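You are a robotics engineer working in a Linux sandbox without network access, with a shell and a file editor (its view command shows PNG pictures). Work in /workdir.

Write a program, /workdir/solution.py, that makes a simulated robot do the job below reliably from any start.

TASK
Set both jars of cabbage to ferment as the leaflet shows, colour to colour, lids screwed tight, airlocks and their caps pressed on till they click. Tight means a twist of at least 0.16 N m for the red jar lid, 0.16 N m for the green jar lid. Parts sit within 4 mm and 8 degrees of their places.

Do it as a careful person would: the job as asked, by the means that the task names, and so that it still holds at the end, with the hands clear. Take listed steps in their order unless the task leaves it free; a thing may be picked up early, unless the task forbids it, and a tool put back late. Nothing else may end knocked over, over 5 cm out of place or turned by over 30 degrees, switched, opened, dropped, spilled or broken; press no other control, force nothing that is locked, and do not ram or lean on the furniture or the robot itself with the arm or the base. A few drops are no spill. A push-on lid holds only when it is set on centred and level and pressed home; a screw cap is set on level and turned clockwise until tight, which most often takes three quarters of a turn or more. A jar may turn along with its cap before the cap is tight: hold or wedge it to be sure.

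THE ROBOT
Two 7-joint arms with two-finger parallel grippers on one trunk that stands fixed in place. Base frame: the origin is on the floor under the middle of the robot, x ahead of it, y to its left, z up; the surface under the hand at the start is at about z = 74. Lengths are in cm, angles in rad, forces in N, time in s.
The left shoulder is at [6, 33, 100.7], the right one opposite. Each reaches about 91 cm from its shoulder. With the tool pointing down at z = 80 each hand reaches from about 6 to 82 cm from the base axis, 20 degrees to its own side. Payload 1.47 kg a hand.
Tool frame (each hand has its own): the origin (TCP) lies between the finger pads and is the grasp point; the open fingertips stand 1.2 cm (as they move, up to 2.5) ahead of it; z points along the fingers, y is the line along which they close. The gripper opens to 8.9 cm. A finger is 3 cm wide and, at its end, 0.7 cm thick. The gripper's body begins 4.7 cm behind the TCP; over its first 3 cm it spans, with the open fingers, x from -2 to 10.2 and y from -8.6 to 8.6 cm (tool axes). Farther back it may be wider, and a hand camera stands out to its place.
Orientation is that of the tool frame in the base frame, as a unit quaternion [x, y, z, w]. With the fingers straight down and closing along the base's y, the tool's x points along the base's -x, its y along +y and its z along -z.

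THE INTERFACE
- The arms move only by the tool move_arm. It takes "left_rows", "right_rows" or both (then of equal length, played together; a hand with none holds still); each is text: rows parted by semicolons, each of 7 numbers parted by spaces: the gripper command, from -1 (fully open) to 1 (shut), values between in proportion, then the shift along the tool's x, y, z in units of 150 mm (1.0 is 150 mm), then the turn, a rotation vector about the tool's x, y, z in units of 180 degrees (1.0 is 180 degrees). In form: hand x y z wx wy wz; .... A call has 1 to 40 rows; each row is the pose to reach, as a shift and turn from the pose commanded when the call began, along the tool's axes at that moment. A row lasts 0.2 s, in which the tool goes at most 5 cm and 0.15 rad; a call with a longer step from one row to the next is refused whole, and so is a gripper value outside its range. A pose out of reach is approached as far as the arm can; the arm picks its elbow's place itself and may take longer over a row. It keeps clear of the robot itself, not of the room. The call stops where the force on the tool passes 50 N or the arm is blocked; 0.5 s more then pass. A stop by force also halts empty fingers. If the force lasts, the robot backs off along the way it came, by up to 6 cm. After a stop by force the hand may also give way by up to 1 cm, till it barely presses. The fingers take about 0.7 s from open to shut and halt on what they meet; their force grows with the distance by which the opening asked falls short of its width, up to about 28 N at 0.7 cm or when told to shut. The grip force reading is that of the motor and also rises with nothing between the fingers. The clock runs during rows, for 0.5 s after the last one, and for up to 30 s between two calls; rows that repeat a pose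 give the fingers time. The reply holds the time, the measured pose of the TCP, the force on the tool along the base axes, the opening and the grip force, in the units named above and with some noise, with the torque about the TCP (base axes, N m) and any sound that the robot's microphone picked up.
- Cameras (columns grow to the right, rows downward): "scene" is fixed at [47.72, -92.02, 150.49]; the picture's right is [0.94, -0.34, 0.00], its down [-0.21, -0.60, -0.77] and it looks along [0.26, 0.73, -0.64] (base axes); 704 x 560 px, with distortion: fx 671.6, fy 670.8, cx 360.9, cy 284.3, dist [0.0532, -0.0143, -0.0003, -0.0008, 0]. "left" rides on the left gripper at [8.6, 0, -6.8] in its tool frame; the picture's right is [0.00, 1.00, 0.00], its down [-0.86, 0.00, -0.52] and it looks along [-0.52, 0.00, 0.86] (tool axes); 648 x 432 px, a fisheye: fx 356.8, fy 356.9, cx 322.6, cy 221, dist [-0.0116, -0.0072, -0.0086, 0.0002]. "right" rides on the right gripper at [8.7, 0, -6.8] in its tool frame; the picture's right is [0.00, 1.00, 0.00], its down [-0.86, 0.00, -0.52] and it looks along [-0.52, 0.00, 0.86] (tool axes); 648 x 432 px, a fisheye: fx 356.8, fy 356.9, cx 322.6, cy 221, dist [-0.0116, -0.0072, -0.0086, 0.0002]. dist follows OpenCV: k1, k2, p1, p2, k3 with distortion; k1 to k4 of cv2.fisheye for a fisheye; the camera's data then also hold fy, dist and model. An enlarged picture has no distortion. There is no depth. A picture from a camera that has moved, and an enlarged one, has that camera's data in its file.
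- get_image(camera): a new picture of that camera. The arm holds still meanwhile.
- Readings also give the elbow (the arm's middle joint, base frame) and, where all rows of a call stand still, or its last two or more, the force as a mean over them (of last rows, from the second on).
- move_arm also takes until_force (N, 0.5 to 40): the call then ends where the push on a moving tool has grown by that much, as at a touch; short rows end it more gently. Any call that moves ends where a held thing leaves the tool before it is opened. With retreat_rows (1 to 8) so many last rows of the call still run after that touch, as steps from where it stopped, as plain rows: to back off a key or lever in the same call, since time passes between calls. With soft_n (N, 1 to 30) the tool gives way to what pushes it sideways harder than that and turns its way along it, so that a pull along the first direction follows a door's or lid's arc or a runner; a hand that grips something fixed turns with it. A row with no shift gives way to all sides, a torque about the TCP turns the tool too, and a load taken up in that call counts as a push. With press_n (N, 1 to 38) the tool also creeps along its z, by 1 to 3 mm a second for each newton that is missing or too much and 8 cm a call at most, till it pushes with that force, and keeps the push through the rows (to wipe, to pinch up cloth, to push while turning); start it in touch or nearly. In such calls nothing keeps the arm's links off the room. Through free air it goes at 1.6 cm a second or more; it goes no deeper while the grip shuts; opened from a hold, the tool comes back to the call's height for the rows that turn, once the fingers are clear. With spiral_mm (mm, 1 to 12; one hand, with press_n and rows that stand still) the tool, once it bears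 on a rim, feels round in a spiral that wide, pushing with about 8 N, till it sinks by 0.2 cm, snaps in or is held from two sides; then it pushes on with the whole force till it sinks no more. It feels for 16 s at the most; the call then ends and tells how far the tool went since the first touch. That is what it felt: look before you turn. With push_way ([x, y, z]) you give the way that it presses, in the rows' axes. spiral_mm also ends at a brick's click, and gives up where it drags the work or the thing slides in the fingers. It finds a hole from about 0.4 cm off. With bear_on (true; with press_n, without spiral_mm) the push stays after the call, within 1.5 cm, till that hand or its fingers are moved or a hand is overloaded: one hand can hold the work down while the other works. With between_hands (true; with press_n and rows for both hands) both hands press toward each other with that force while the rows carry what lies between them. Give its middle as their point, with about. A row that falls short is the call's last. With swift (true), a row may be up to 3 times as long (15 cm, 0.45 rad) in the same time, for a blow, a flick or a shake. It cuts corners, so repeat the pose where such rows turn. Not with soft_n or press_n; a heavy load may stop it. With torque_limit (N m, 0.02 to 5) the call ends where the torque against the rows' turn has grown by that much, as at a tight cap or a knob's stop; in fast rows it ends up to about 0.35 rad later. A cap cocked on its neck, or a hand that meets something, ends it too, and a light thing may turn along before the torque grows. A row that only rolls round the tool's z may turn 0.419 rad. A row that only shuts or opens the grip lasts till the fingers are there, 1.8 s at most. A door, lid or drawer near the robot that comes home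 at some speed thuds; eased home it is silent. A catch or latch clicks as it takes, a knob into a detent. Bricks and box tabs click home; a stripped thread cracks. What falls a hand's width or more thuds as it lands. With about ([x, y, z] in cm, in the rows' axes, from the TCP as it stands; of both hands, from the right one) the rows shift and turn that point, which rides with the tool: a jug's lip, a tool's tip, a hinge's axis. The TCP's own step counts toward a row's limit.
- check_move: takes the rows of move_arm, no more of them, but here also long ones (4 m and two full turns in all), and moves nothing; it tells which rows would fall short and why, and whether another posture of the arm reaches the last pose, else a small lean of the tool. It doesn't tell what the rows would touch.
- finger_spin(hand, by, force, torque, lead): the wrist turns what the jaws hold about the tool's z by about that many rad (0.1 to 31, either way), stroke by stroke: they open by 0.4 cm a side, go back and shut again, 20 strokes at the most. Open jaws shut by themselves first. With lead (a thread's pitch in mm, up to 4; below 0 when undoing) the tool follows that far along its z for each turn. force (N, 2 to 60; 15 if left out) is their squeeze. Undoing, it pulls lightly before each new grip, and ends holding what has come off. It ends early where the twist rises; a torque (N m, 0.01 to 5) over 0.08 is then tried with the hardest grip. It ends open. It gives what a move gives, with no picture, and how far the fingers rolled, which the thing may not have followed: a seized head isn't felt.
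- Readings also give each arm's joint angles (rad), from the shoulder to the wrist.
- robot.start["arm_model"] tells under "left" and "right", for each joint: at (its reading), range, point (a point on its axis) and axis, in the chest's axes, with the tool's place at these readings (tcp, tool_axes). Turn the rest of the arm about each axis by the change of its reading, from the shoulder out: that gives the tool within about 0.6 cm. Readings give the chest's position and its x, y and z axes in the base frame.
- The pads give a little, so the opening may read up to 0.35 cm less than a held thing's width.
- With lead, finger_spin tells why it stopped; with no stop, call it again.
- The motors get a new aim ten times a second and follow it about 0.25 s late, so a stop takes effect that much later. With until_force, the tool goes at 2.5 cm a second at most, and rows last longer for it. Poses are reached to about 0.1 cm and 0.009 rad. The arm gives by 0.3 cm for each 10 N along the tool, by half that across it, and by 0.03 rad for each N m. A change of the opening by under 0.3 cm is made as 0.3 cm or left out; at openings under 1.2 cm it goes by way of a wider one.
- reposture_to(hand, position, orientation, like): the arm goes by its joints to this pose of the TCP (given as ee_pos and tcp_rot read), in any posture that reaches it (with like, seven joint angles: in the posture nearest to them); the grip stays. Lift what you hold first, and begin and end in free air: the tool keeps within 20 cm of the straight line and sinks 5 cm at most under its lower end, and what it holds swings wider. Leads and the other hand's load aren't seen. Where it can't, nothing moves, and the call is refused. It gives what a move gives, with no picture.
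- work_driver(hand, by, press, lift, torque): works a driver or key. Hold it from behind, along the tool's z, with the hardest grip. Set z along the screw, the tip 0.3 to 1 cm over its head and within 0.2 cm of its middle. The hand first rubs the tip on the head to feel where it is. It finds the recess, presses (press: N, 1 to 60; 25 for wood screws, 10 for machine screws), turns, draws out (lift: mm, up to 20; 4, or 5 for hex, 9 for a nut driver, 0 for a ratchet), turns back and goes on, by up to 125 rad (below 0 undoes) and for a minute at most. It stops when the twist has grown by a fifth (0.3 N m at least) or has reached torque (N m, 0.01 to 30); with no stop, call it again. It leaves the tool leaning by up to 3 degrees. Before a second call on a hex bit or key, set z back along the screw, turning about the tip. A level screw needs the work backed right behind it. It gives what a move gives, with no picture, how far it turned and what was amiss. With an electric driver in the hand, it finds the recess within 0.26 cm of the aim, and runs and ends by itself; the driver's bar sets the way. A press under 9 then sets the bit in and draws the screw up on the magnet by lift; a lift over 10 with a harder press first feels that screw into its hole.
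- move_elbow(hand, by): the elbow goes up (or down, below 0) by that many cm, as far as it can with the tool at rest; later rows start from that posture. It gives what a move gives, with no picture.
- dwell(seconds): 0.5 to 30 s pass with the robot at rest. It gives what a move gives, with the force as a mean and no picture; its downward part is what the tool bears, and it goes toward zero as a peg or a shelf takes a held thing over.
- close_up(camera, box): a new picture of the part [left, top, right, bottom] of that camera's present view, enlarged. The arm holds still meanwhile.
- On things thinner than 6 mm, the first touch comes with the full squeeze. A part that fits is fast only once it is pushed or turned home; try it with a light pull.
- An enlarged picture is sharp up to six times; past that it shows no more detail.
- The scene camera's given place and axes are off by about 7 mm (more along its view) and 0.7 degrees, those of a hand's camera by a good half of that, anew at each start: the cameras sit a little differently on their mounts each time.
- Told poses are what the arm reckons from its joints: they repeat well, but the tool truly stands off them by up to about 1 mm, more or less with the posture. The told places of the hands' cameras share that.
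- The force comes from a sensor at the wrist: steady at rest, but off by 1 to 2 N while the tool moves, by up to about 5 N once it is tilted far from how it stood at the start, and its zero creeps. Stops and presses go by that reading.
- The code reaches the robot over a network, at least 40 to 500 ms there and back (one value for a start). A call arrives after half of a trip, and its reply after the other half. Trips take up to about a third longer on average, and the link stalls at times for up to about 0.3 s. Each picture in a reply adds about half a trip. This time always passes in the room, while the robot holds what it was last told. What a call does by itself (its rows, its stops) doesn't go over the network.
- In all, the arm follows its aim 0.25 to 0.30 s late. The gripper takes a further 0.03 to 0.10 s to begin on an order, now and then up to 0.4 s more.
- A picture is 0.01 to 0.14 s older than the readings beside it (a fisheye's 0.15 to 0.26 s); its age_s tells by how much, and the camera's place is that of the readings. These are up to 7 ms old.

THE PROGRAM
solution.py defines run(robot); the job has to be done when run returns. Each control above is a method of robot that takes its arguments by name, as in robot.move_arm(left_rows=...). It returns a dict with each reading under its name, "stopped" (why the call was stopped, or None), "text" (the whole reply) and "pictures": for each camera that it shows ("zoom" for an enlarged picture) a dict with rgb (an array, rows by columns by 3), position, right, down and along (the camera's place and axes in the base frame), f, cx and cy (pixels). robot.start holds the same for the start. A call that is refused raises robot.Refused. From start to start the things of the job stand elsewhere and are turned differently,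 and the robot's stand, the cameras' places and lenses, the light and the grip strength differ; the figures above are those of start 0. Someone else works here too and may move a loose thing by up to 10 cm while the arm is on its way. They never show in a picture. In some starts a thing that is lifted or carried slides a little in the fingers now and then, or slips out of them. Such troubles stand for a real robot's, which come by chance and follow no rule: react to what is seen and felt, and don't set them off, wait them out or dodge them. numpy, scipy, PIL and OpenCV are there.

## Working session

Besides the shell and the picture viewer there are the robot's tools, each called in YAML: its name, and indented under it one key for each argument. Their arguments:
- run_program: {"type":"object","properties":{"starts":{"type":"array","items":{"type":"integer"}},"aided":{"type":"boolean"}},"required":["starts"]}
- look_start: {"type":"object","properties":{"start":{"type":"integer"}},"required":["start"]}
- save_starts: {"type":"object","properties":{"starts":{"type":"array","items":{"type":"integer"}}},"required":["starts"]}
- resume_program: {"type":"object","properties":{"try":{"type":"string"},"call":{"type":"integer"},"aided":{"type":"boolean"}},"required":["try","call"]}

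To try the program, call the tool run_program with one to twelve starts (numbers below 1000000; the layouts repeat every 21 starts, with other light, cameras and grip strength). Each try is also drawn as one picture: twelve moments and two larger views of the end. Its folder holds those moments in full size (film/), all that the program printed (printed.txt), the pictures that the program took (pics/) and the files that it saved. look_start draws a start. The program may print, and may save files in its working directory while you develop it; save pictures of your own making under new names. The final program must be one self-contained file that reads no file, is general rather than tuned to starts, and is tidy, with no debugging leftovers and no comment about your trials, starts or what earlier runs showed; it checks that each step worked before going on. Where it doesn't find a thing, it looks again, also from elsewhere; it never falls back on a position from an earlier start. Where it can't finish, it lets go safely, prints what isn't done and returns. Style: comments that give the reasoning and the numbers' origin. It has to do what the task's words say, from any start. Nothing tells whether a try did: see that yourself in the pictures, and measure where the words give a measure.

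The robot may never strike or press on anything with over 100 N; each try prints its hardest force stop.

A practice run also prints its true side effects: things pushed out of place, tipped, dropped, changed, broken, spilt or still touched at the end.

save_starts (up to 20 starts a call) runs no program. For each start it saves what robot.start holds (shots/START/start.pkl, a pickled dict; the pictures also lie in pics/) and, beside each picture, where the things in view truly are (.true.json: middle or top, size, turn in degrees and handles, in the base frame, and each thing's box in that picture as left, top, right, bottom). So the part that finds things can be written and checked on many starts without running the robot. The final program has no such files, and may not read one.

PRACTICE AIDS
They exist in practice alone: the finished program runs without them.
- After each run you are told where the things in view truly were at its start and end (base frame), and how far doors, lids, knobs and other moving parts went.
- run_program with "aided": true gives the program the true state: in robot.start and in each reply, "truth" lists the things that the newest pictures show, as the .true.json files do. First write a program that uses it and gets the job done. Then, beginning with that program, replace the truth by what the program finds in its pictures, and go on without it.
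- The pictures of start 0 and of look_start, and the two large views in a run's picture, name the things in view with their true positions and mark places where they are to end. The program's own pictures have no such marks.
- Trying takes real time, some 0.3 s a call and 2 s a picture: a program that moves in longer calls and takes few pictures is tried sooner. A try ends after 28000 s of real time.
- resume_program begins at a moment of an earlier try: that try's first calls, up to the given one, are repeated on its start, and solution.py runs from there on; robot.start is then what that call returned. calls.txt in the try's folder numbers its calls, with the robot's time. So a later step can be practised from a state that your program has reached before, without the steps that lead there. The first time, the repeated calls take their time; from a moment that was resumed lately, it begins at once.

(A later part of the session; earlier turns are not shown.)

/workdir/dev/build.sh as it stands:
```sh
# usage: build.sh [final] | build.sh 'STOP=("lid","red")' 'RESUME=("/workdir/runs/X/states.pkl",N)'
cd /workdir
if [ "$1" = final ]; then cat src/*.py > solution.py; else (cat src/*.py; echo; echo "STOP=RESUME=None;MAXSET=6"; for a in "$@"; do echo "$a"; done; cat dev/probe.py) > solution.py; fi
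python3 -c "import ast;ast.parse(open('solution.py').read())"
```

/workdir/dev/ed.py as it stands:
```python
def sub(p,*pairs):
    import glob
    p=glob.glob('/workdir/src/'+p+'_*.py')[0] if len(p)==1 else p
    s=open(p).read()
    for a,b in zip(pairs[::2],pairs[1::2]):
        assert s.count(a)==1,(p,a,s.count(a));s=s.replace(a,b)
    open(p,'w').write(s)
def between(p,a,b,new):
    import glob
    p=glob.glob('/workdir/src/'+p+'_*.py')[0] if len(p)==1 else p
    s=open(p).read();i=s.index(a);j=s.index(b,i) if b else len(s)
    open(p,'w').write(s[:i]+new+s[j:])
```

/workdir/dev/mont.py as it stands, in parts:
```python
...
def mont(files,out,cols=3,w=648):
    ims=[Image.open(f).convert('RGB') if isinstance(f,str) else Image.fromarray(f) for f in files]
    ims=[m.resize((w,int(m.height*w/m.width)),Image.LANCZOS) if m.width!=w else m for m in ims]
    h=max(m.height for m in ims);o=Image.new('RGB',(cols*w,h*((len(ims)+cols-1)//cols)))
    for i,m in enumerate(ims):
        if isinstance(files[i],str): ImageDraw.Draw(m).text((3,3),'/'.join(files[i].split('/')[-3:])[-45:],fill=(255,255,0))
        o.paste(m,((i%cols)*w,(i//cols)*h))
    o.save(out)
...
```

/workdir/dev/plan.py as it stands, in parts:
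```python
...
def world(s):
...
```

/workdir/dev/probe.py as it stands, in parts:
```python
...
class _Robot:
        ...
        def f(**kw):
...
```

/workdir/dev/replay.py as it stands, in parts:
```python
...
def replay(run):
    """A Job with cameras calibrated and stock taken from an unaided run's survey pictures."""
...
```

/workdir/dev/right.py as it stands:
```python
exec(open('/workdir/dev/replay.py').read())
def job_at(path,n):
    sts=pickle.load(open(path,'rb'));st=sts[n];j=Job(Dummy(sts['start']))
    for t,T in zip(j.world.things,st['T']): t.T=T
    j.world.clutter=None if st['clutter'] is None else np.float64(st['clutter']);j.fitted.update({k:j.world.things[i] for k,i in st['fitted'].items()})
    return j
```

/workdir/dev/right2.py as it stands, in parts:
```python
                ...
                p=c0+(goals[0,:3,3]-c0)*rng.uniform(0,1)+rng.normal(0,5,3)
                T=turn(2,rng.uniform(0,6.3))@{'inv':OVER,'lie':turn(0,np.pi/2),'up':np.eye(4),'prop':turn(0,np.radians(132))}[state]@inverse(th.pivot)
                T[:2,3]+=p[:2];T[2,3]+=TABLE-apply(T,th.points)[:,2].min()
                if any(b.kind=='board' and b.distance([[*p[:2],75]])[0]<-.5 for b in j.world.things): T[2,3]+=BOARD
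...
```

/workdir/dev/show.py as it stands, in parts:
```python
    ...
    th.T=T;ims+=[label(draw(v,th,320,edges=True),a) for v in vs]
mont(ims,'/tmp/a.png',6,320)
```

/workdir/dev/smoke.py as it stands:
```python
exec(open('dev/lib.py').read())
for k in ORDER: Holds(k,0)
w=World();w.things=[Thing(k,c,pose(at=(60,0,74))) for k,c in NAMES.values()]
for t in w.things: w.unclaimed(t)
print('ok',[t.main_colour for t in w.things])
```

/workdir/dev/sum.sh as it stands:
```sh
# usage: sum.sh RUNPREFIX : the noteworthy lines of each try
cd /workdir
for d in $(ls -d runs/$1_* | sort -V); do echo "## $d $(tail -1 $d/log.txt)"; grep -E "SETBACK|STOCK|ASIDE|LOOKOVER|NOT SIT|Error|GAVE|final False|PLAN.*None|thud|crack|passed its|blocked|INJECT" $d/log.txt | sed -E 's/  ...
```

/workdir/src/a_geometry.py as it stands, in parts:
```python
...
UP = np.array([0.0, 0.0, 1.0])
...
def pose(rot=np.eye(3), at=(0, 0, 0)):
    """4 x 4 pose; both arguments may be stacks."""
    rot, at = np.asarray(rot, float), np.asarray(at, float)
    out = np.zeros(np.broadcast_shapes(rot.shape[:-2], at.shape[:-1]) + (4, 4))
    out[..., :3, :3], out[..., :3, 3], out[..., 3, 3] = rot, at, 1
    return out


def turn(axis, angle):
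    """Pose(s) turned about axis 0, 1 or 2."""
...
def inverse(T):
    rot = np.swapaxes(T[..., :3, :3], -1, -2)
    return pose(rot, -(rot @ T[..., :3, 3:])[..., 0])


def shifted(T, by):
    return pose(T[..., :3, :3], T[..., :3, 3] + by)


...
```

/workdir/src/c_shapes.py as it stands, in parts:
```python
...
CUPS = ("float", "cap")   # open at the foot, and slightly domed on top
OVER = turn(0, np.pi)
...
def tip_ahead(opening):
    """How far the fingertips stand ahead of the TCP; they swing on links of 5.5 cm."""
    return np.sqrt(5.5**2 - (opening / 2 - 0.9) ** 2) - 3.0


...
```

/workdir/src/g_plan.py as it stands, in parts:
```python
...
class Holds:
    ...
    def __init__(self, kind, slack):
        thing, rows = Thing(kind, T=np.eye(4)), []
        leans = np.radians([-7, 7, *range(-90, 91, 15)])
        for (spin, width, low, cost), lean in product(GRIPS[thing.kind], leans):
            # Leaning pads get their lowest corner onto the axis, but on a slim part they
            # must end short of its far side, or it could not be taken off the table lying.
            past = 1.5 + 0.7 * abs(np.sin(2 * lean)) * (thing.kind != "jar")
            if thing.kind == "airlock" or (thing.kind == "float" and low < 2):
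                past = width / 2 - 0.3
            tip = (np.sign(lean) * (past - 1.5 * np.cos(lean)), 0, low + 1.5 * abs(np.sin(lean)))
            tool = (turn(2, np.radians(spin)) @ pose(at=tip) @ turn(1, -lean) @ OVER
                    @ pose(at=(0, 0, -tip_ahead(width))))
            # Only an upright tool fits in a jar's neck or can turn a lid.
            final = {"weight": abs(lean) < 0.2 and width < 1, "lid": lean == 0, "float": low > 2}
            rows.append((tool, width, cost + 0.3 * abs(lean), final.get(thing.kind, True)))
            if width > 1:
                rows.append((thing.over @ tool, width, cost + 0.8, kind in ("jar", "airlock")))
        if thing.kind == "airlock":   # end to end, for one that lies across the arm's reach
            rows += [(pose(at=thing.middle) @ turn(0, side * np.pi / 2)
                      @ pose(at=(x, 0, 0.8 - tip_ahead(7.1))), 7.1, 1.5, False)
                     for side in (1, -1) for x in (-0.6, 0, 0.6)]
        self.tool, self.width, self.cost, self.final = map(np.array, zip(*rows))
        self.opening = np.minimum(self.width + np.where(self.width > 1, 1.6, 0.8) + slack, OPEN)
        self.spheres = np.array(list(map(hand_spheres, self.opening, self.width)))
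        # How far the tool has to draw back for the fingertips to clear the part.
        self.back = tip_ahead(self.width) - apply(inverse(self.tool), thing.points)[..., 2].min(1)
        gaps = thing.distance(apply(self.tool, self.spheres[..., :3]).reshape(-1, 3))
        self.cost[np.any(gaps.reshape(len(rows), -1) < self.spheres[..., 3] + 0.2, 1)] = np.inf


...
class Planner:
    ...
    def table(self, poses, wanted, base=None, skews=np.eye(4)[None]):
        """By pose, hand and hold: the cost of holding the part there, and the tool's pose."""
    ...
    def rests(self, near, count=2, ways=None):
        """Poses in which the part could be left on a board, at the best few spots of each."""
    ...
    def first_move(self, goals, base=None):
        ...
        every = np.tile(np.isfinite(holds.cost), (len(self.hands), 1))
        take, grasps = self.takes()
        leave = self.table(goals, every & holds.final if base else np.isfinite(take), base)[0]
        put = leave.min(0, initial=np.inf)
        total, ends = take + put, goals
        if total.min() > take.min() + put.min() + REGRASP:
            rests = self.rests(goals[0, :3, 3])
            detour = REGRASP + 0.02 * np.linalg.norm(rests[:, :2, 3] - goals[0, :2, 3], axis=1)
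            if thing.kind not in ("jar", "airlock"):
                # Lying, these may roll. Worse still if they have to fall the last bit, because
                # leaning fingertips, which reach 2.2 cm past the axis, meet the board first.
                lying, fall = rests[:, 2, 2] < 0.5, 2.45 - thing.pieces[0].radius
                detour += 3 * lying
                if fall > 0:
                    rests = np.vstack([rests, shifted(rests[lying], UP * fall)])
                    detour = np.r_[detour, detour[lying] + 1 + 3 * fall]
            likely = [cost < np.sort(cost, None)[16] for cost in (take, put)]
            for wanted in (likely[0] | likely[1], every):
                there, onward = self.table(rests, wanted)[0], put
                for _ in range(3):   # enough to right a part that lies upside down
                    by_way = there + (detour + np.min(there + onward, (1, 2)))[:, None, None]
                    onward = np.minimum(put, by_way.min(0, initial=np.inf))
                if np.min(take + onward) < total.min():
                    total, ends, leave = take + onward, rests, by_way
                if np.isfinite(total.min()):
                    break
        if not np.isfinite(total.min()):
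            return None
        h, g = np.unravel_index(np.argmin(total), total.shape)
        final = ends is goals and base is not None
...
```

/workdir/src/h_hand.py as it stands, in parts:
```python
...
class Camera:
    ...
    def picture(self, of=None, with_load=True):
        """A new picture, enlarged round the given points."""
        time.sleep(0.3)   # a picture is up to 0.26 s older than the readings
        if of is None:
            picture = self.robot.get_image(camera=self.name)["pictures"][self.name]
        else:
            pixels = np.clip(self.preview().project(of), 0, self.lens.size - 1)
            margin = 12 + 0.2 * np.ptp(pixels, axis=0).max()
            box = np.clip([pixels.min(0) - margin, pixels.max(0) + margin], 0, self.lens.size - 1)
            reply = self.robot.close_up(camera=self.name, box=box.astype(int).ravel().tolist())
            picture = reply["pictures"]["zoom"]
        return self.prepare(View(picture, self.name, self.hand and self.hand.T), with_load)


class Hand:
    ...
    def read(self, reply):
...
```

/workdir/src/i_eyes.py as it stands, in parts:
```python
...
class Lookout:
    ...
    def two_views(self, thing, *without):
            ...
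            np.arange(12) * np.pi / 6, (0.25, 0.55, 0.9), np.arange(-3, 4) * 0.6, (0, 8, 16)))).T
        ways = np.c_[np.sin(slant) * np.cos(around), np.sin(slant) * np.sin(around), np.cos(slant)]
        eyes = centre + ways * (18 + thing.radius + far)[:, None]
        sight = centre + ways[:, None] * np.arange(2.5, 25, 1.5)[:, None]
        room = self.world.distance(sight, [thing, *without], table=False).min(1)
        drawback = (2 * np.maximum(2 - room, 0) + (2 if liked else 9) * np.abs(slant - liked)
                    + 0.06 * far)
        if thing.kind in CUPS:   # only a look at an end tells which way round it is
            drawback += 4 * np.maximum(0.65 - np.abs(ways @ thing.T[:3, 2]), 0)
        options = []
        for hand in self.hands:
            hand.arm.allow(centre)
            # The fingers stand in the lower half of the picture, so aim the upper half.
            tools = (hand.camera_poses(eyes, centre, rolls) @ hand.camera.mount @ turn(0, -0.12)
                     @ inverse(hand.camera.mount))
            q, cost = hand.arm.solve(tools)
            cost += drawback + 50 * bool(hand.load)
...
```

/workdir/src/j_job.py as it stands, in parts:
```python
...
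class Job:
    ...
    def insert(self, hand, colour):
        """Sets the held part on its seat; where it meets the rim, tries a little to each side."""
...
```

```bash
cd /workdir && cat > /tmp/e.py <<'EOF'
exec(open('/workdir/dev/ed.py').read())
between('g','''            if thing.kind not in ("jar", "airlock"):
                # Lying''','''                    onward = np.minimum(put''','''            rolling = (rests[:, 2, 2] < 0.5) & (thing.kind not in ("jar", "airlock"))
            detour += 3 * rolling   # on their rims these may roll away
            # Leaning fingertips reach 2.2 cm past the axis. Where they meet the board first,
            # the part can still be laid down, by letting it fall the last bit.
            fall = 2.45 - thing.pieces[0].radius
            likely = [cost < np.sort(cost, None)[16] for cost in (take, put)]
            for wanted in (likely[0] | likely[1], every):
                there, onward = self.table(rests, wanted)[0], put
                laying = there.copy()
                if fall > 0:
                    raised = self.table(shifted(rests[rolling], UP * fall), wanted)[0]
                    laying[rolling] = np.minimum(there[rolling], raised + 1 + 3 * fall)
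                for _ in range(3):   # enough to right a part that lies upside down
                    by_way = laying + (detour + np.min(there + onward, (1, 2)))[:, None, None]
''')
sub('i','drawback += 4 * np.maximum(0.65','drawback += 12 * np.maximum(0.6')
EOF
python3 /tmp/e.py; python3 dev/smoke.py | tail -1 | cut -c1-20; export OMP_NUM_THREADS=1; (timeout 540 python3 dev/right2.py weight:prop float:lie airlock:inv > /tmp/r1.txt 2>&1 &  timeout 540 python3 dev/right2.py cap:inv cap:lie float:inv > /tmp/r2.txt 2>&1; wait); cat /tmp/r1.txt /tmp/r2.txt
```

```text
ok ['red', 'purple',
weight prop ok 28 of 32 median cost 15.7 146s ('108', 'red', [82.0, 10.0], [-8.0, 13.0]) ('109', 'red', [55.0, -10.0], [-4.0, -9.0]) ('113', 'red', [75.0, 5.0], [-8.0, 9.0]) ('114', 'green', [82.0, 15.0], [-22.0, 18.0])
float lie ok 29 of 32 median cost 5.4 68s ('108', 'green', [71.0, -15.0], [16.0, 2.0]) ('111', 'red', [67.0, 16.0], [-15.0, 4.0]) ('115', 'red', [65.0, 22.0], [-15.0, 4.0])
airlock inv ok 31 of 32 median cost 2.8 10s ('108', 'green', [77.0, 3.0], [-2.0, 8.0])
cap inv ok 31 of 32 median cost 12.1 104s ('110', 'red', [73.0, -22.0], [8.0, 9.0])
cap lie ok 27 of 32 median cost 1.6 4s ('108', 'green', [51.0, 36.0], [-35.0, -18.0]) ('110', 'red', [73.0, -22.0], [8.0, 9.0]) ('110', 'red', [78.0, -54.0], [39.0, 19.0]) ('111', 'green', [56.0, 48.0], [-47.0, -8.0]) ('115', 'red', [84.0, -10.0], [20.0, 17.0])
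float inv ok 32 of 32 median cost 12.8 129s
```

```bash
cd /workdir && cat > /tmp/e.py <<'EOF'
exec(open('/workdir/dev/ed.py').read())
sub('g','''        if thing.kind == "airlock":   # end to end, for one that lies across the arm's reach
            rows += [(pose(at=thing.middle) @ turn(0, side * np.pi / 2)
                      @ pose(at=(x, 0, 0.8 - tip_ahead(7.1))), 7.1, 1.5, False)
''','''        if thing.kind in ("airlock", *CUPS):
            # End to end, for one that lies across the arm's reach or has rolled against an edge.
            length = np.ptp(thing.points[:, 2])
            rows += [(pose(at=thing.middle) @ turn(0, side * np.pi / 2)
                      @ pose(at=(x, 0, 0.8 - tip_ahead(length))), length, 1.5, False)
''')
sub('/workdir/dev/right2.py','''                T[:2,3]+=p[:2];''','''                if state=='wall':
                    b=[j.stand,j.stand,*[t for t in j.world.things if t.kind=='board']][rng.integers(4)];h=b.points.max(0);q=rng.integers(4);r=th.pieces[0].radius+.03
                    W=b.T@turn(2,q*np.pi/2)@pose(at=(h[q%2]+r,rng.uniform(-.8,.8)*h[1-q%2],0));p=W[:3,3];T=pose(W[:3,:3])@turn(0,np.pi/2*rng.choice([-1,1]))@inverse(th.pivot)
                T[:2,3]+=p[:2];''',"'up':np.eye(4),","'up':np.eye(4),'wall':OVER,")
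EOF
python3 /tmp/e.py; python3 dev/smoke.py | tail -1 | cut -c1-20; export OMP_NUM_THREADS=1; (timeout 540 python3 dev/right2.py float:lie float:wall cap:lie cap:up > /tmp/r1.txt 2>&1 &  timeout 540 python3 dev/right2.py airlock:wall jar:wall > /tmp/r2.txt 2>&1; wait); cat /tmp/r1.txt /tmp/r2.txt
```

```text
ok ['red', 'purple',
float lie ok 32 of 32 median cost 5.4 82s
float wall ok 17 of 32 median cost 14.8 80s ('108', 'red', [75.0, -3.0], [4.0, 7.0]) ('108', 'green', [62.0, 6.0], [-4.0, -7.0]) ('109', 'red', [79.0, -52.0], [38.0, 14.0]) ('109', 'green', [62.0, -1.0], [-14.0, -3.0]) ('110', 'green', [68.0, 0.0], [-14.0, 2.0]) ('110', 'green', [65.0, -27.0], [14.0, 2.0]) ('111', 'green', [70.0, -8.0], [9.0, 7.0]) ('111', 'green', [70.0, -0.0], [1.0, 7.0])
cap lie ok 32 of 32 median cost 1.6 21s
cap up ok 32 of 32 median cost 0.4 3s
airlock wall ok 29 of 32 median cost 6.6 25s ('108', 'red', [76.0, -2.0], [3.0, 7.0]) ('111', 'red', [71.0, -7.0], [8.0, 7.0]) ('114', 'green', [71.0, -0.0], [-7.0, 7.0])
```

```bash
cd /workdir && cat > /tmp/e.py <<'EOF'
exec(open('/workdir/dev/ed.py').read())
sub('g','''                      @ pose(at=(x, 0, 0.8 - tip_ahead(length))), length, 1.5, False)
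                     for side in (1, -1) for x in (-0.6, 0, 0.6)]
''','''                      @ pose(at=(x, 0, past - tip_ahead(length))), length, cost, False)
                     for side in (1, -1) for x in (-0.6, 0, 0.6)
                     for past, cost in ((0.8, 1.5), (0, 8))]   # in a corner, only up to the axis
''')
EOF
python3 /tmp/e.py; python3 dev/smoke.py | tail -1 | cut -c1-20; export OMP_NUM_THREADS=1; (timeout 540 python3 dev/right2.py float:wall > /tmp/r1.txt 2>&1 &  timeout 540 python3 dev/right2.py airlock:wall airlock:lie > /tmp/r2.txt 2>&1; wait); cat /tmp/r1.txt /tmp/r2.txt
```

```text
ok ['red', 'purple',
float wall ok 25 of 32 median cost 14.8 126s ('108', 'red', [75.0, -3.0], [4.0, 7.0]) ('110', 'green', [65.0, -27.0], [14.0, 2.0]) ('111', 'green', [70.0, -8.0], [9.0, 7.0]) ('111', 'green', [70.0, -0.0], [1.0, 7.0]) ('114', 'red', [65.0, 6.0], [-14.0, 1.0]) ('114', 'green', [67.0, 6.0], [-14.0, 3.0]) ('115', 'red', [72.0, -2.0], [10.0, 7.0])
airlock wall ok 30 of 32 median cost 6.6 28s ('108', 'red', [76.0, -2.0], [3.0, 7.0]) ('114', 'green', [71.0, -0.0], [-7.0, 7.0])
airlock lie ok 32 of 32 median cost 0.9 6s
```

```bash
cd /workdir && cp -r src backup/src_041
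bash dev/build.sh 'MAXSET=10' && awk 'length>100' src/*.py | wc -l
```

```text
0
```

run_program:
  starts: [120,121,122,123,124,125,126,127,128,129,130,131]
  aided: true

```text
start 120: the program ran to its end; ended at 845 s after 490 calls; force stops 0; side effects: none; picture: runs/041_start120/film.png
truly, at the start (base frame, cm): jar stand middle [62.5, -12.2, 75.6], turned -103.0 degrees; red cabbage jar middle [50.1, 11.9, 82.4], turned 55.0 degrees; glass weight middle [44.8, 1.6, 75.5], turned 140.0 degrees; airlock float middle [63.3, 19.9, 77.5], turned -92.0 degrees; white cabbage jar middle [85.1, -38.9, 77.0], turned -95.0 degrees; glass weight middle [74.7, -27.2, 76.3], turned -175.0 degrees; airlock float middle [62.1, -41.3, 77.5], turned -94.0 degrees; red jar lid middle [61.5, -55.4, 76.4], turned 51.0 degrees; red airlock middle [86.0, 25.9, 75.6], turned 166.0 degrees; red airlock cap middle [54.7, -31.6, 76.3], turned -64.0 degrees; green jar lid middle [62.1, 30.2, 76.9], turned -71.0 degrees; green airlock middle [87.4, -55.4, 75.6], turned -4.0 degrees; green airlock cap middle [44.4, -6.8, 74.7], turned -53.0 degrees; fermenting set right board middle [61.1, -41.2, 74.8], turned -94.0 degrees; fermenting set left board middle [62.3, 19.9, 74.8], turned -92.0 degrees
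truly, at the end (base frame, cm): jar stand middle [62.1, -12.3, 75.6], turned -106.0 degrees; red cabbage jar middle [63.8, -6.3, 82.0], turned 73.0 degrees; glass weight middle [63.9, -6.4, 87.0], turned 162.0 degrees; airlock float middle [63.9, -6.3, 93.1], turned -102.0 degrees; white cabbage jar middle [60.3, -18.3, 82.0], turned -106.0 degrees; glass weight middle [60.4, -18.2, 87.0], turned -168.0 degrees; red jar lid middle [63.8, -6.3, 88.8], turned 55.0 degrees; red airlock middle [63.8, -6.3, 92.6], turned 89.0 degrees; red airlock cap middle [63.8, -6.3, 95.8], turned -119.0 degrees; green jar lid middle [60.3, -18.3, 88.8], turned -120.0 degrees; green airlock middle [60.3, -18.3, 92.6], turned -139.0 degrees; green airlock cap middle [60.3, -18.3, 95.8], turned -70.0 degrees
Setback: the float has moved.
Both jars are set up.

start 121: the program ran to its end; ended at 1041 s after 492 calls; force stops 0; side effects: none; picture: runs/041_start121/film.png
truly, at the start (base frame, cm): jar stand middle [65.5, -0.5, 75.6], turned -92.0 degrees; red cabbage jar middle [50.1, 42.7, 82.4], turned 91.0 degrees; glass weight middle [73.1, 30.0, 77.1], turned 80.0 degrees; airlock float middle [62.0, 30.2, 77.5], turned -92.0 degrees; white cabbage jar middle [62.8, -52.3, 78.1], turned 7.0 degrees; glass weight middle [69.0, -18.6, 77.1], turned -6.0 degrees; airlock float middle [64.8, -29.4, 77.5], turned -87.0 degrees; red jar lid middle [49.6, 2.0, 75.3], turned 107.0 degrees; red airlock middle [80.3, 42.1, 75.6], turned -97.0 degrees; red airlock cap middle [49.5, -42.4, 75.7], turned -9.0 degrees; green jar lid middle [54.8, 24.2, 76.9], turned -21.0 degrees; green airlock middle [85.2, -25.0, 75.6], turned 95.0 degrees; green airlock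 cap middle [65.3, 44.4, 75.5], turned 74.0 degrees; fermenting set left board middle [61.0, 30.2, 74.8], turned -92.0 degrees
truly, at the end (base frame, cm): jar stand middle [65.4, -0.5, 75.6], turned -93.0 degrees; red cabbage jar middle [65.7, 5.6, 82.0], turned 85.0 degrees; glass weight middle [65.3, -6.7, 87.0], turned -17.0 degrees; white cabbage jar middle [65.2, -6.7, 82.0], turned 87.0 degrees; glass weight middle [65.7, 5.6, 87.0], turned 26.0 degrees; red jar lid middle [65.7, 5.6, 88.8], turned 117.0 degrees; red airlock middle [65.7, 5.6, 92.6], turned -123.0 degrees; red airlock cap middle [65.7, 5.6, 95.8], turned 122.0 degrees; green jar lid middle [65.2, -6.7, 88.8], turned -2.0 degrees; green airlock middle [65.2, -6.7, 92.6], turned -155.0 degrees; green airlock cap middle [65.2, -6.7, 95.8], turned -31.0 degrees
Setback: the weight has moved.
Both jars are set up.

start 122: the program ran to its end; ended at 898 s after 485 calls; force stops 0; side effects: none; picture: runs/041_start122/film.png
truly, at the start (base frame, cm): jar stand middle [64.8, -3.0, 75.6], turned -93.0 degrees; red cabbage jar middle [70.5, 41.9, 80.8], turned 129.0 degrees; glass weight middle [76.6, 11.1, 76.4], turned -97.0 degrees; airlock float middle [65.1, 25.6, 77.5], turned -91.0 degrees; white cabbage jar middle [64.4, -47.0, 82.4], turned -104.0 degrees; glass weight middle [67.4, -28.4, 77.1], turned 15.0 degrees; airlock float middle [63.7, -34.5, 77.5], turned -86.0 degrees; red jar lid middle [46.3, -35.1, 76.4], turned -109.0 degrees; red airlock middle [46.4, 29.4, 75.6], turned -79.0 degrees; red airlock cap middle [49.8, -12.4, 74.7], turned 42.0 degrees; green jar lid middle [52.5, -1.8, 75.3], turned 132.0 degrees; green airlock middle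 [76.6, -8.9, 75.6], turned -44.0 degrees; green airlock cap middle [50.1, 38.9, 75.7], turned 160.0 degrees; fermenting set right board middle [62.7, -34.6, 74.8], turned -86.0 degrees; fermenting set left board middle [64.1, 25.6, 74.8], turned -91.0 degrees
truly, at the end (base frame, cm): jar stand middle [64.8, -3.0, 75.6], turned -96.0 degrees; red cabbage jar middle [65.4, 3.1, 82.0], turned 83.0 degrees; glass weight middle [65.3, 3.2, 87.0], turned 143.0 degrees; white cabbage jar middle [64.1, -9.3, 82.0], turned -96.0 degrees; glass weight middle [64.2, -9.3, 87.0], turned 23.0 degrees; red jar lid middle [65.4, 3.1, 88.8], turned 29.0 degrees; red airlock middle [65.4, 3.1, 92.6], turned 109.0 degrees; red airlock cap middle [65.4, 3.1, 95.8], turned 70.0 degrees; green jar lid middle [64.1, -9.3, 88.8], turned 97.0 degrees; green airlock middle [64.1, -9.3, 92.6], turned -134.0 degrees; green airlock cap middle [64.1, -9.3, 95.8], turned 24.0 degrees
Both jars are set up.

start 123: the program ran to its end; ended at 931 s after 448 calls; force stops 0; side effects: none; picture: runs/041_start123/film.png
truly, at the start (base frame, cm): jar stand middle [65.8, -4.5, 75.6], turned -110.0 degrees; red cabbage jar middle [67.8, 45.9, 80.8], turned -31.0 degrees; glass weight middle [51.1, -4.7, 75.5], turned 108.0 degrees; airlock float middle [64.2, 28.9, 77.5], turned -91.0 degrees; white cabbage jar middle [90.3, -42.7, 77.5], turned -92.0 degrees; glass weight middle [45.1, -24.8, 75.5], turned -60.0 degrees; airlock float middle [64.6, -34.5, 77.5], turned -91.0 degrees; red jar lid middle [54.4, -30.5, 76.9], turned 100.0 degrees; red airlock middle [72.3, 35.8, 78.1], turned -91.0 degrees; red airlock cap middle [70.6, -31.9, 76.3], turned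 -162.0 degrees; green jar lid middle [48.5, 8.5, 75.3], turned 17.0 degrees; green airlock middle [65.9, -49.2, 75.6], turned -83.0 degrees; green airlock cap middle [69.7, 25.3, 76.3], turned 21.0 degrees; fermenting set left board middle [63.2, 28.9, 74.8], turned -91.0 degrees
truly, at the end (base frame, cm): jar stand middle [65.8, -4.5, 75.6], turned -111.0 degrees; red cabbage jar middle [68.1, 1.3, 82.0], turned -110.0 degrees; glass weight middle [68.2, 1.4, 87.0], turned 143.0 degrees; white cabbage jar middle [63.7, -10.3, 82.0], turned 69.0 degrees; glass weight middle [63.7, -10.3, 87.0], turned 25.0 degrees; red jar lid middle [68.1, 1.3, 88.8], turned 57.0 degrees; red airlock middle [68.1, 1.3, 92.6], turned -123.0 degrees; red airlock cap middle [68.1, 1.3, 95.8], turned -113.0 degrees; green jar lid middle [63.7, -10.3, 88.8], turned -13.0 degrees; green airlock middle [63.7, -10.3, 92.6], turned 137.0 degrees; green airlock cap middle [63.7, -10.3, 95.8], turned -30.0 degrees
Both jars are set up.

start 124: the program ran to its end; ended at 784 s after 434 calls; force stops 0; side effects: none; picture: runs/041_start124/film.png
truly, at the start (base frame, cm): jar stand middle [63.5, 4.9, 75.6], turned -87.0 degrees; red cabbage jar middle [60.1, 46.6, 82.4], turned -162.0 degrees; glass weight middle [52.5, 28.2, 77.1], turned -122.0 degrees; airlock float middle [62.2, 34.2, 77.5], turned -95.0 degrees; white cabbage jar middle [58.3, -27.5, 82.4], turned -180.0 degrees; glass weight middle [47.2, -22.0, 76.5], turned 109.0 degrees; airlock float middle [64.5, -23.5, 77.5], turned -90.0 degrees; red jar lid middle [60.6, -39.9, 75.3], turned -47.0 degrees; red airlock middle [83.8, 42.8, 75.6], turned 79.0 degrees; red airlock cap middle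 [45.1, -14.6, 74.7], turned -5.0 degrees; green jar lid middle [46.7, 46.6, 76.3], turned 112.0 degrees; green airlock middle [76.5, -1.4, 75.6], turned 17.0 degrees; green airlock cap middle [74.9, 32.9, 76.3], turned -97.0 degrees; fermenting set right board middle [63.5, -23.5, 74.8], turned -90.0 degrees; fermenting set left board middle [61.2, 34.3, 74.8], turned -95.0 degrees
truly, at the end (base frame, cm): jar stand middle [63.4, 4.9, 75.6], turned -90.0 degrees; red cabbage jar middle [63.3, 11.1, 82.0], turned 90.0 degrees; glass weight middle [63.5, 11.1, 87.0], turned -180.0 degrees; white cabbage jar middle [63.4, -1.3, 82.0], turned -90.0 degrees; glass weight middle [63.4, -1.3, 87.0], turned 139.0 degrees; red jar lid middle [63.3, 11.1, 88.8], turned 56.0 degrees; red airlock middle [63.3, 11.1, 92.6], turned -63.0 degrees; red airlock cap middle [63.3, 11.1, 95.8], turned 5.0 degrees; green jar lid middle [63.4, -1.3, 88.8], turned -78.0 degrees; green airlock middle [63.4, -1.3, 92.6], turned -61.0 degrees; green airlock cap middle [63.4, -1.3, 95.8], turned -153.0 degrees
Both jars are set up.

start 125: the program ran to its end; ended at 821 s after 407 calls; force stops 0; side effects: none; picture: runs/041_start125/film.png
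truly, at the start (base frame, cm): jar stand middle [60.7, -3.0, 75.6], turned -95.0 degrees; red cabbage jar middle [47.0, 7.3, 80.8], turned -107.0 degrees; glass weight middle [70.7, 18.5, 77.1], turned -48.0 degrees; airlock float middle [63.0, 28.5, 77.5], turned -89.0 degrees; white cabbage jar middle [70.9, -32.1, 82.4], turned 73.0 degrees; glass weight middle [63.1, -44.4, 77.1], turned 173.0 degrees; airlock float middle [64.2, -32.5, 77.5], turned -92.0 degrees; red jar lid middle [45.1, -36.8, 75.3], turned 146.0 degrees; red airlock middle [72.1, 1.1, 75.6], turned 118.0 degrees; red airlock cap middle [56.0, -31.2, 76.3], turned 49.0 degrees; green jar lid middle [47.5, 38.3, 76.9], turned 92.0 degrees; green airlock middle [66.3, -53.2, 75.6], turned -126.0 degrees; green airlock cap middle [59.2, 34.1, 76.3], turned -29.0 degrees; fermenting set left board middle [62.0, 28.5, 74.8], turned -89.0 degrees
truly, at the end (base frame, cm): jar stand middle [60.6, -3.0, 75.6], turned -96.0 degrees; red cabbage jar middle [61.3, 3.2, 82.0], turned -97.0 degrees; glass weight middle [61.3, 3.2, 87.0], turned -51.0 degrees; white cabbage jar middle [60.1, -9.2, 82.0], turned 82.0 degrees; glass weight middle [60.1, -9.1, 87.0], turned -158.0 degrees; red jar lid middle [61.3, 3.2, 88.8], turned -178.0 degrees; red airlock middle [61.3, 3.2, 92.6], turned -105.0 degrees; green jar lid middle [60.1, -9.2, 88.8], turned 57.0 degrees; green airlock middle [60.1, -9.2, 92.6], turned -61.0 degrees; green airlock cap middle [60.1, -9.2, 95.8], turned -94.0 degrees
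Setback: the weight has moved.
Both jars are set up.

start 126: the program ran to its end; ended at 741 s after 418 calls; force stops 0; side effects: none; picture: runs/041_start126/film.png
truly, at the start (base frame, cm): jar stand middle [63.5, -9.0, 75.6], turned -90.0 degrees; red cabbage jar middle [52.3, 14.6, 82.4], turned -35.0 degrees; glass weight middle [48.2, 0.1, 75.5], turned 88.0 degrees; airlock float middle [65.0, 22.8, 77.5], turned -90.0 degrees; white cabbage jar middle [54.3, -44.6, 82.4], turned 178.0 degrees; glass weight middle [62.4, -33.8, 77.1], turned 91.0 degrees; airlock float middle [64.5, -38.5, 77.5], turned -90.0 degrees; red jar lid middle [74.5, -9.8, 75.3], turned -156.0 degrees; red airlock middle [45.8, 28.9, 75.6], turned 105.0 degrees; red airlock cap middle [71.7, -38.3, 76.3], turned -12.0 degrees; green jar lid middle [51.8, -19.2, 75.3], turned 50.0 degrees; green airlock middle [88.8, -54.3, 75.6], turned -128.0 degrees; green airlock cap middle [61.5, 29.0, 76.3], turned 1.0 degrees; fermenting set left board middle [64.0, 22.8, 74.8], turned -90.0 degrees; fermenting set right board middle [63.5, -38.5, 74.8], turned -90.0 degrees
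truly, at the end (base frame, cm): jar stand middle [63.3, -8.9, 75.6], turned -92.0 degrees; red cabbage jar middle [63.6, -2.7, 82.0], turned -94.0 degrees; glass weight middle [63.6, -2.5, 87.0], turned 41.0 degrees; white cabbage jar middle [63.2, -15.2, 82.0], turned -93.0 degrees; glass weight middle [63.1, -15.2, 87.0], turned 117.0 degrees; red jar lid middle [63.6, -2.7, 88.8], turned -139.0 degrees; red airlock middle [63.6, -2.7, 92.6], turned 50.0 degrees; red airlock cap middle [63.6, -2.7, 95.8], turned 41.0 degrees; green jar lid middle [63.2, -15.2, 88.8], turned 82.0 degrees; green airlock middle [63.2, -15.2, 92.6], turned -22.0 degrees; green airlock cap middle [63.2, -15.2, 95.8], turned -12.0 degrees
Both jars are set up.

start 127: the program ran to its end; ended at 762 s after 419 calls; force stops 0; side effects: none; picture: runs/041_start127/film.png
truly, at the start (base frame, cm): jar stand middle [64.2, -2.8, 75.6], turned -89.0 degrees; red cabbage jar middle [49.2, 27.7, 82.4], turned -114.0 degrees; glass weight middle [78.5, 40.5, 75.5], turned 64.0 degrees; airlock float middle [64.5, 25.5, 77.5], turned -90.0 degrees; white cabbage jar middle [49.9, -4.1, 80.8], turned 104.0 degrees; glass weight middle [53.4, -14.1, 75.5], turned -9.0 degrees; airlock float middle [64.5, -33.5, 77.5], turned -90.0 degrees; red jar lid middle [66.3, -50.5, 75.3], turned 110.0 degrees; red airlock middle [47.6, 4.9, 75.6], turned 129.0 degrees; red airlock cap middle [67.2, -28.3, 76.3], turned -60.0 degrees; green jar lid middle [74.6, 17.6, 76.9], turned -4.0 degrees; green airlock middle [73.9, -10.0, 75.6], turned -75.0 degrees; green airlock cap middle [62.1, 40.9, 74.7], turned -178.0 degrees; fermenting set right board middle [63.5, -33.5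, 74.8], turned -90.0 degrees; fermenting set left board middle [63.5, 25.5, 74.8], turned -90.0 degrees
truly, at the end (base frame, cm): jar stand middle [64.1, -2.7, 75.6], turned -91.0 degrees; red cabbage jar middle [64.2, 3.6, 82.0], turned -91.0 degrees; glass weight middle [64.0, -8.9, 87.0], turned -33.0 degrees; white cabbage jar middle [63.9, -9.0, 82.0], turned 86.0 degrees; glass weight middle [64.1, 3.7, 87.0], turned -2.0 degrees; red jar lid middle [64.2, 3.6, 88.8], turned -158.0 degrees; red airlock middle [64.2, 3.6, 92.6], turned 139.0 degrees; red airlock cap middle [64.2, 3.6, 95.8], turned -55.0 degrees; green jar lid middle [63.9, -9.0, 88.8], turned -39.0 degrees; green airlock middle [63.9, -9.0, 92.6], turned -66.0 degrees; green airlock cap middle [63.9, -9.0, 95.8], turned 88.0 degrees
Both jars are set up.

start 128: the program ran to its end; ended at 875 s after 472 calls; force stops 0; side effects: none; picture: runs/041_start128/film.png
truly, at the start (base frame, cm): jar stand middle [62.1, -3.9, 75.6], turned -93.0 degrees; red cabbage jar middle [49.2, 30.6, 82.4], turned 146.0 degrees; glass weight middle [77.1, -1.0, 75.5], turned 176.0 degrees; airlock float middle [64.1, 24.9, 77.5], turned -88.0 degrees; white cabbage jar middle [50.4, -14.5, 80.8], turned -15.0 degrees; glass weight middle [80.7, -46.0, 76.3], turned -46.0 degrees; airlock float middle [64.5, -33.5, 77.5], turned -90.0 degrees; red jar lid middle [46.9, 0.5, 75.3], turned 156.0 degrees; red airlock middle [74.3, 7.1, 75.6], turned 177.0 degrees; red airlock cap middle [56.0, -42.4, 76.3], turned 165.0 degrees; green jar lid middle [75.3, 28.8, 76.9], turned -107.0 degrees; green airlock middle [46.4, -39.1, 75.6], turned 95.0 degrees; green airlock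 cap middle [69.0, 42.0, 74.7], turned -142.0 degrees; fermenting set left board middle [63.1, 24.9, 74.8], turned -88.0 degrees; fermenting set right board middle [63.5, -33.5, 74.8], turned -90.0 degrees
truly, at the end (base frame, cm): jar stand middle [62.1, -3.9, 75.6], turned -94.0 degrees; red cabbage jar middle [62.5, 2.3, 82.0], turned 86.0 degrees; glass weight middle [62.6, 2.4, 87.0], turned -156.0 degrees; white cabbage jar middle [61.7, -10.1, 82.0], turned -95.0 degrees; glass weight middle [61.8, -10.1, 87.0], turned 145.0 degrees; red jar lid middle [62.5, 2.3, 88.8], turned 168.0 degrees; red airlock middle [62.5, 2.3, 92.6], turned 69.0 degrees; green jar lid middle [61.7, -10.1, 88.8], turned -84.0 degrees; green airlock middle [61.7, -10.1, 92.6], turned -82.0 degrees; green airlock cap middle [61.7, -10.1, 95.8], turned 147.0 degrees
Setback: the green airlock has moved.
Both jars are set up.

start 129: the program ran to its end; ended at 800 s after 430 calls; force stops 0; side effects: none; picture: runs/041_start129/film.png
truly, at the start (base frame, cm): jar stand middle [68.5, 1.0, 75.6], turned -90.0 degrees; red cabbage jar middle [94.3, 33.2, 77.0], turned -80.0 degrees; glass weight middle [74.8, 22.4, 77.1], turned -56.0 degrees; airlock float middle [69.5, 30.5, 77.5], turned -90.0 degrees; white cabbage jar middle [79.9, 6.8, 80.8], turned 103.0 degrees; glass weight middle [57.3, -6.0, 75.5], turned 108.0 degrees; airlock float middle [67.4, -29.7, 77.5], turned -99.0 degrees; red jar lid middle [64.9, -17.5, 76.9], turned 71.0 degrees; red airlock middle [53.2, 7.9, 75.6], turned 149.0 degrees; red airlock cap middle [49.7, -32.6, 75.7], turned 69.0 degrees; green jar lid middle [70.2, 39.7, 76.9], turned 85.0 degrees; green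 airlock middle [80.3, -3.4, 75.6], turned -105.0 degrees; green airlock cap middle [55.0, 34.3, 76.3], turned 29.0 degrees; fermenting set left board middle [68.5, 30.5, 74.8], turned -90.0 degrees
truly, at the end (base frame, cm): jar stand middle [68.5, 1.0, 75.6], turned -93.0 degrees; red cabbage jar middle [68.7, 7.2, 82.0], turned -94.0 degrees; glass weight middle [68.7, 7.2, 87.0], turned -63.0 degrees; white cabbage jar middle [68.1, -5.2, 82.0], turned 86.0 degrees; glass weight middle [68.2, -5.2, 87.0], turned 57.0 degrees; red jar lid middle [68.7, 7.2, 88.8], turned 115.0 degrees; red airlock middle [68.7, 7.2, 92.6], turned -127.0 degrees; red airlock cap middle [68.7, 7.2, 95.8], turned -137.0 degrees; green jar lid middle [68.1, -5.2, 88.8], turned 77.0 degrees; green airlock middle [68.1, -5.2, 92.6], turned -130.0 degrees; green airlock cap middle [68.1, -5.2, 95.8], turned -68.0 degrees
Both jars are set up.

start 130: the program ran to its end; ended at 1013 s after 457 calls; force stops 0; side effects: none; picture: runs/041_start130/film.png
truly, at the start (base frame, cm): jar stand middle [64.9, -14.1, 75.6], turned -90.0 degrees; red cabbage jar middle [47.3, -0.8, 80.8], turned -81.0 degrees; glass weight middle [52.7, -12.6, 75.5], turned -21.0 degrees; airlock float middle [64.5, 15.5, 77.5], turned -90.0 degrees; white cabbage jar middle [88.4, -53.9, 77.0], turned -96.0 degrees; glass weight middle [59.8, -52.6, 77.1], turned -65.0 degrees; airlock float middle [64.1, -42.9, 77.5], turned -89.0 degrees; red jar lid middle [46.7, -33.0, 76.4], turned 54.0 degrees; red airlock middle [76.9, 38.3, 75.6], turned 144.0 degrees; red airlock cap middle [69.9, -53.3, 76.3], turned 84.0 degrees; green jar lid middle [57.4, 3.9, 76.9], turned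 159.0 degrees; green airlock middle [80.4, -62.3, 75.6], turned -3.0 degrees; green airlock cap middle [70.4, 25.0, 76.3], turned 12.0 degrees; folded green t-shirt middle [59.1, -81.9, 79.2], turned -90.0 degrees; fermenting set left board middle [63.5, 15.5, 74.8], turned -90.0 degrees; folded grey t-shirt middle [59.7, -82.5, 77.1], turned -89.0 degrees
truly, at the end (base frame, cm): jar stand middle [64.9, -14.1, 75.6], turned -90.0 degrees; red cabbage jar middle [64.9, -7.9, 82.0], turned -91.0 degrees; glass weight middle [64.9, -7.8, 87.0], turned -30.0 degrees; white cabbage jar middle [64.9, -20.3, 82.0], turned -91.0 degrees; glass weight middle [64.9, -20.4, 87.0], turned 0.0 degrees; red jar lid middle [64.9, -7.9, 88.8], turned 172.0 degrees; red airlock middle [64.9, -7.9, 92.6], turned 73.0 degrees; red airlock cap middle [64.9, -7.9, 95.8], turned 99.0 degrees; green jar lid middle [64.9, -20.3, 88.8], turned 137.0 degrees; green airlock middle [64.9, -20.3, 92.6], turned -83.0 degrees; green airlock cap middle [64.9, -20.3, 95.8], turned 51.0 degrees
Setback: the green cap has moved.
Both jars are set up.

start 131: the program ran to its end; ended at 773 s after 433 calls; force stops 0; side effects: none; picture: runs/041_start131/film.png
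truly, at the start (base frame, cm): jar stand middle [64.3, -12.9, 75.6], turned -98.0 degrees; red cabbage jar middle [58.0, 9.3, 82.4], turned -151.0 degrees; glass weight middle [49.7, 6.0, 76.3], turned 0.0 degrees; airlock float middle [63.9, 19.6, 77.5], turned -94.0 degrees; white cabbage jar middle [49.1, -48.3, 82.4], turned -136.0 degrees; glass weight middle [44.8, -23.9, 75.5], turned -76.0 degrees; airlock float middle [61.0, -40.9, 77.5], turned -90.0 degrees; red jar lid middle [61.0, -47.3, 76.9], turned -103.0 degrees; red airlock middle [85.4, 30.3, 75.6], turned 76.0 degrees; red airlock cap middle [75.0, -53.8, 75.6], turned 115.0 degrees; green jar lid middle [48.4, -3.5, 75.3], turned -178.0 degrees; green airlock middle [67.1, -57.6, 75.6], turned -161.0 degrees; green airlock cap middle [56.4, 27.0, 76.3], turned -147.0 degrees; fermenting set left board middle [62.9, 19.7, 74.8], turned -94.0 degrees; folded green t-shirt middle [59.1, -76.9, 79.2], turned -90.0 degrees; folded grey t-shirt middle [59.7, -77.5, 77.1], turned -89.0 degrees
truly, at the end (base frame, cm): jar stand middle [64.3, -12.9, 75.6], turned -98.0 degrees; red cabbage jar middle [65.1, -6.8, 82.0], turned -98.0 degrees; glass weight middle [65.1, -6.8, 87.0], turned -7.0 degrees; white cabbage jar middle [63.5, -19.0, 82.0], turned -100.0 degrees; glass weight middle [63.6, -19.1, 87.0], turned -25.0 degrees; red jar lid middle [65.1, -6.8, 88.8], turned -46.0 degrees; red airlock middle [65.1, -6.8, 92.6], turned -17.0 degrees; red airlock cap middle [65.1, -6.8, 95.8], turned 155.0 degrees; green jar lid middle [63.5, -19.0, 88.8], turned 159.0 degrees; green airlock middle [63.5, -19.0, 92.6], turned -86.0 degrees; green airlock cap middle [63.5, -19.0, 95.8], turned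 173.0 degrees
Setback: the red jar has turned in the fingers.
Both jars are set up.
```

```bash
cd /workdir && bash dev/sum.sh 041 90 | grep -v "final False" | grep -v "^##" | head -20; grep -h "sits red cap" runs/041_start12[58]/log.txt; cat > dev/domes.py <<'EOF'
"""usage: domes.py RUNPREFIX -> /tmp/a.png: for each try, both airlocks just before capping and both caps after."""
import sys,glob,re,cv2,numpy as np
sys.path.insert(0,'/workdir/dev');from mont import mont
ims=[]
for run in sorted(glob.glob(f'/workdir/runs/{sys.argv[1]}_*')):
    calls=[l.split()[-1] for l in open(run+'/calls.txt')]
    zooms=sorted(glob.glob(run+'/pics/*_zoom.png'),key=lambda f:int(f.split('/')[-1].split('_')[0]))
    s=''.join('z' if c=='close_up' else '.' for c in calls);assert s.count('z')==len(zooms)
    for m in list(re.finditer('zzz',s))[-2:]:
        k=s[:m.start()].count('z')
        for f in(zooms[k-1],zooms[k+3]):
            im=cv2.resize(cv2.imread(f)[...,::-1],(120,120),interpolation=cv2.INTER_AREA).copy();cv2.putText(im,run.split('start')[1],(2,12),0,.42,(255,255,0),1,cv2.LINE_AA);ims.append(im)
mont(ims,'/tmp/a.png',12,120)
EOF
python3 dev/domes.py 041
```

```text
663 c361 SETBACK the float has moved
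309 c131 SETBACK the weight has moved
70 c31 ==== ASIDE green airlock
79 c31 STOCK red airlock at 72.4 35.9 77.5 t0 err 0.06 0.10 -0.56 t0
66 c31 ==== ASIDE green airlock
72 c31 ==== ASIDE red airlock
242 c105 SETBACK the weight has moved
67 c31 ==== ASIDE red lid
598 c288 SETBACK the green airlock has moved
68 c31 ==== ASIDE green airlock
929 c409 SETBACK the green cap has moved
121 c45 SETBACK the red jar has turned in the fingers
134 c56 ==== LOOKOVER red
754 c366 sits red cap 0.76 n35 d 0.02 0.10 0.06 r1.9 at 61.4 3.2 95.8 t1 err 0.06 0.01 -0.02 t0
806 c427 sits red cap 0.73 n35 d 0.06 0.03 0.11 r0.5 at 62.6 2.3 95.8 t1 err 0.06 0.02 0.03 t0
```

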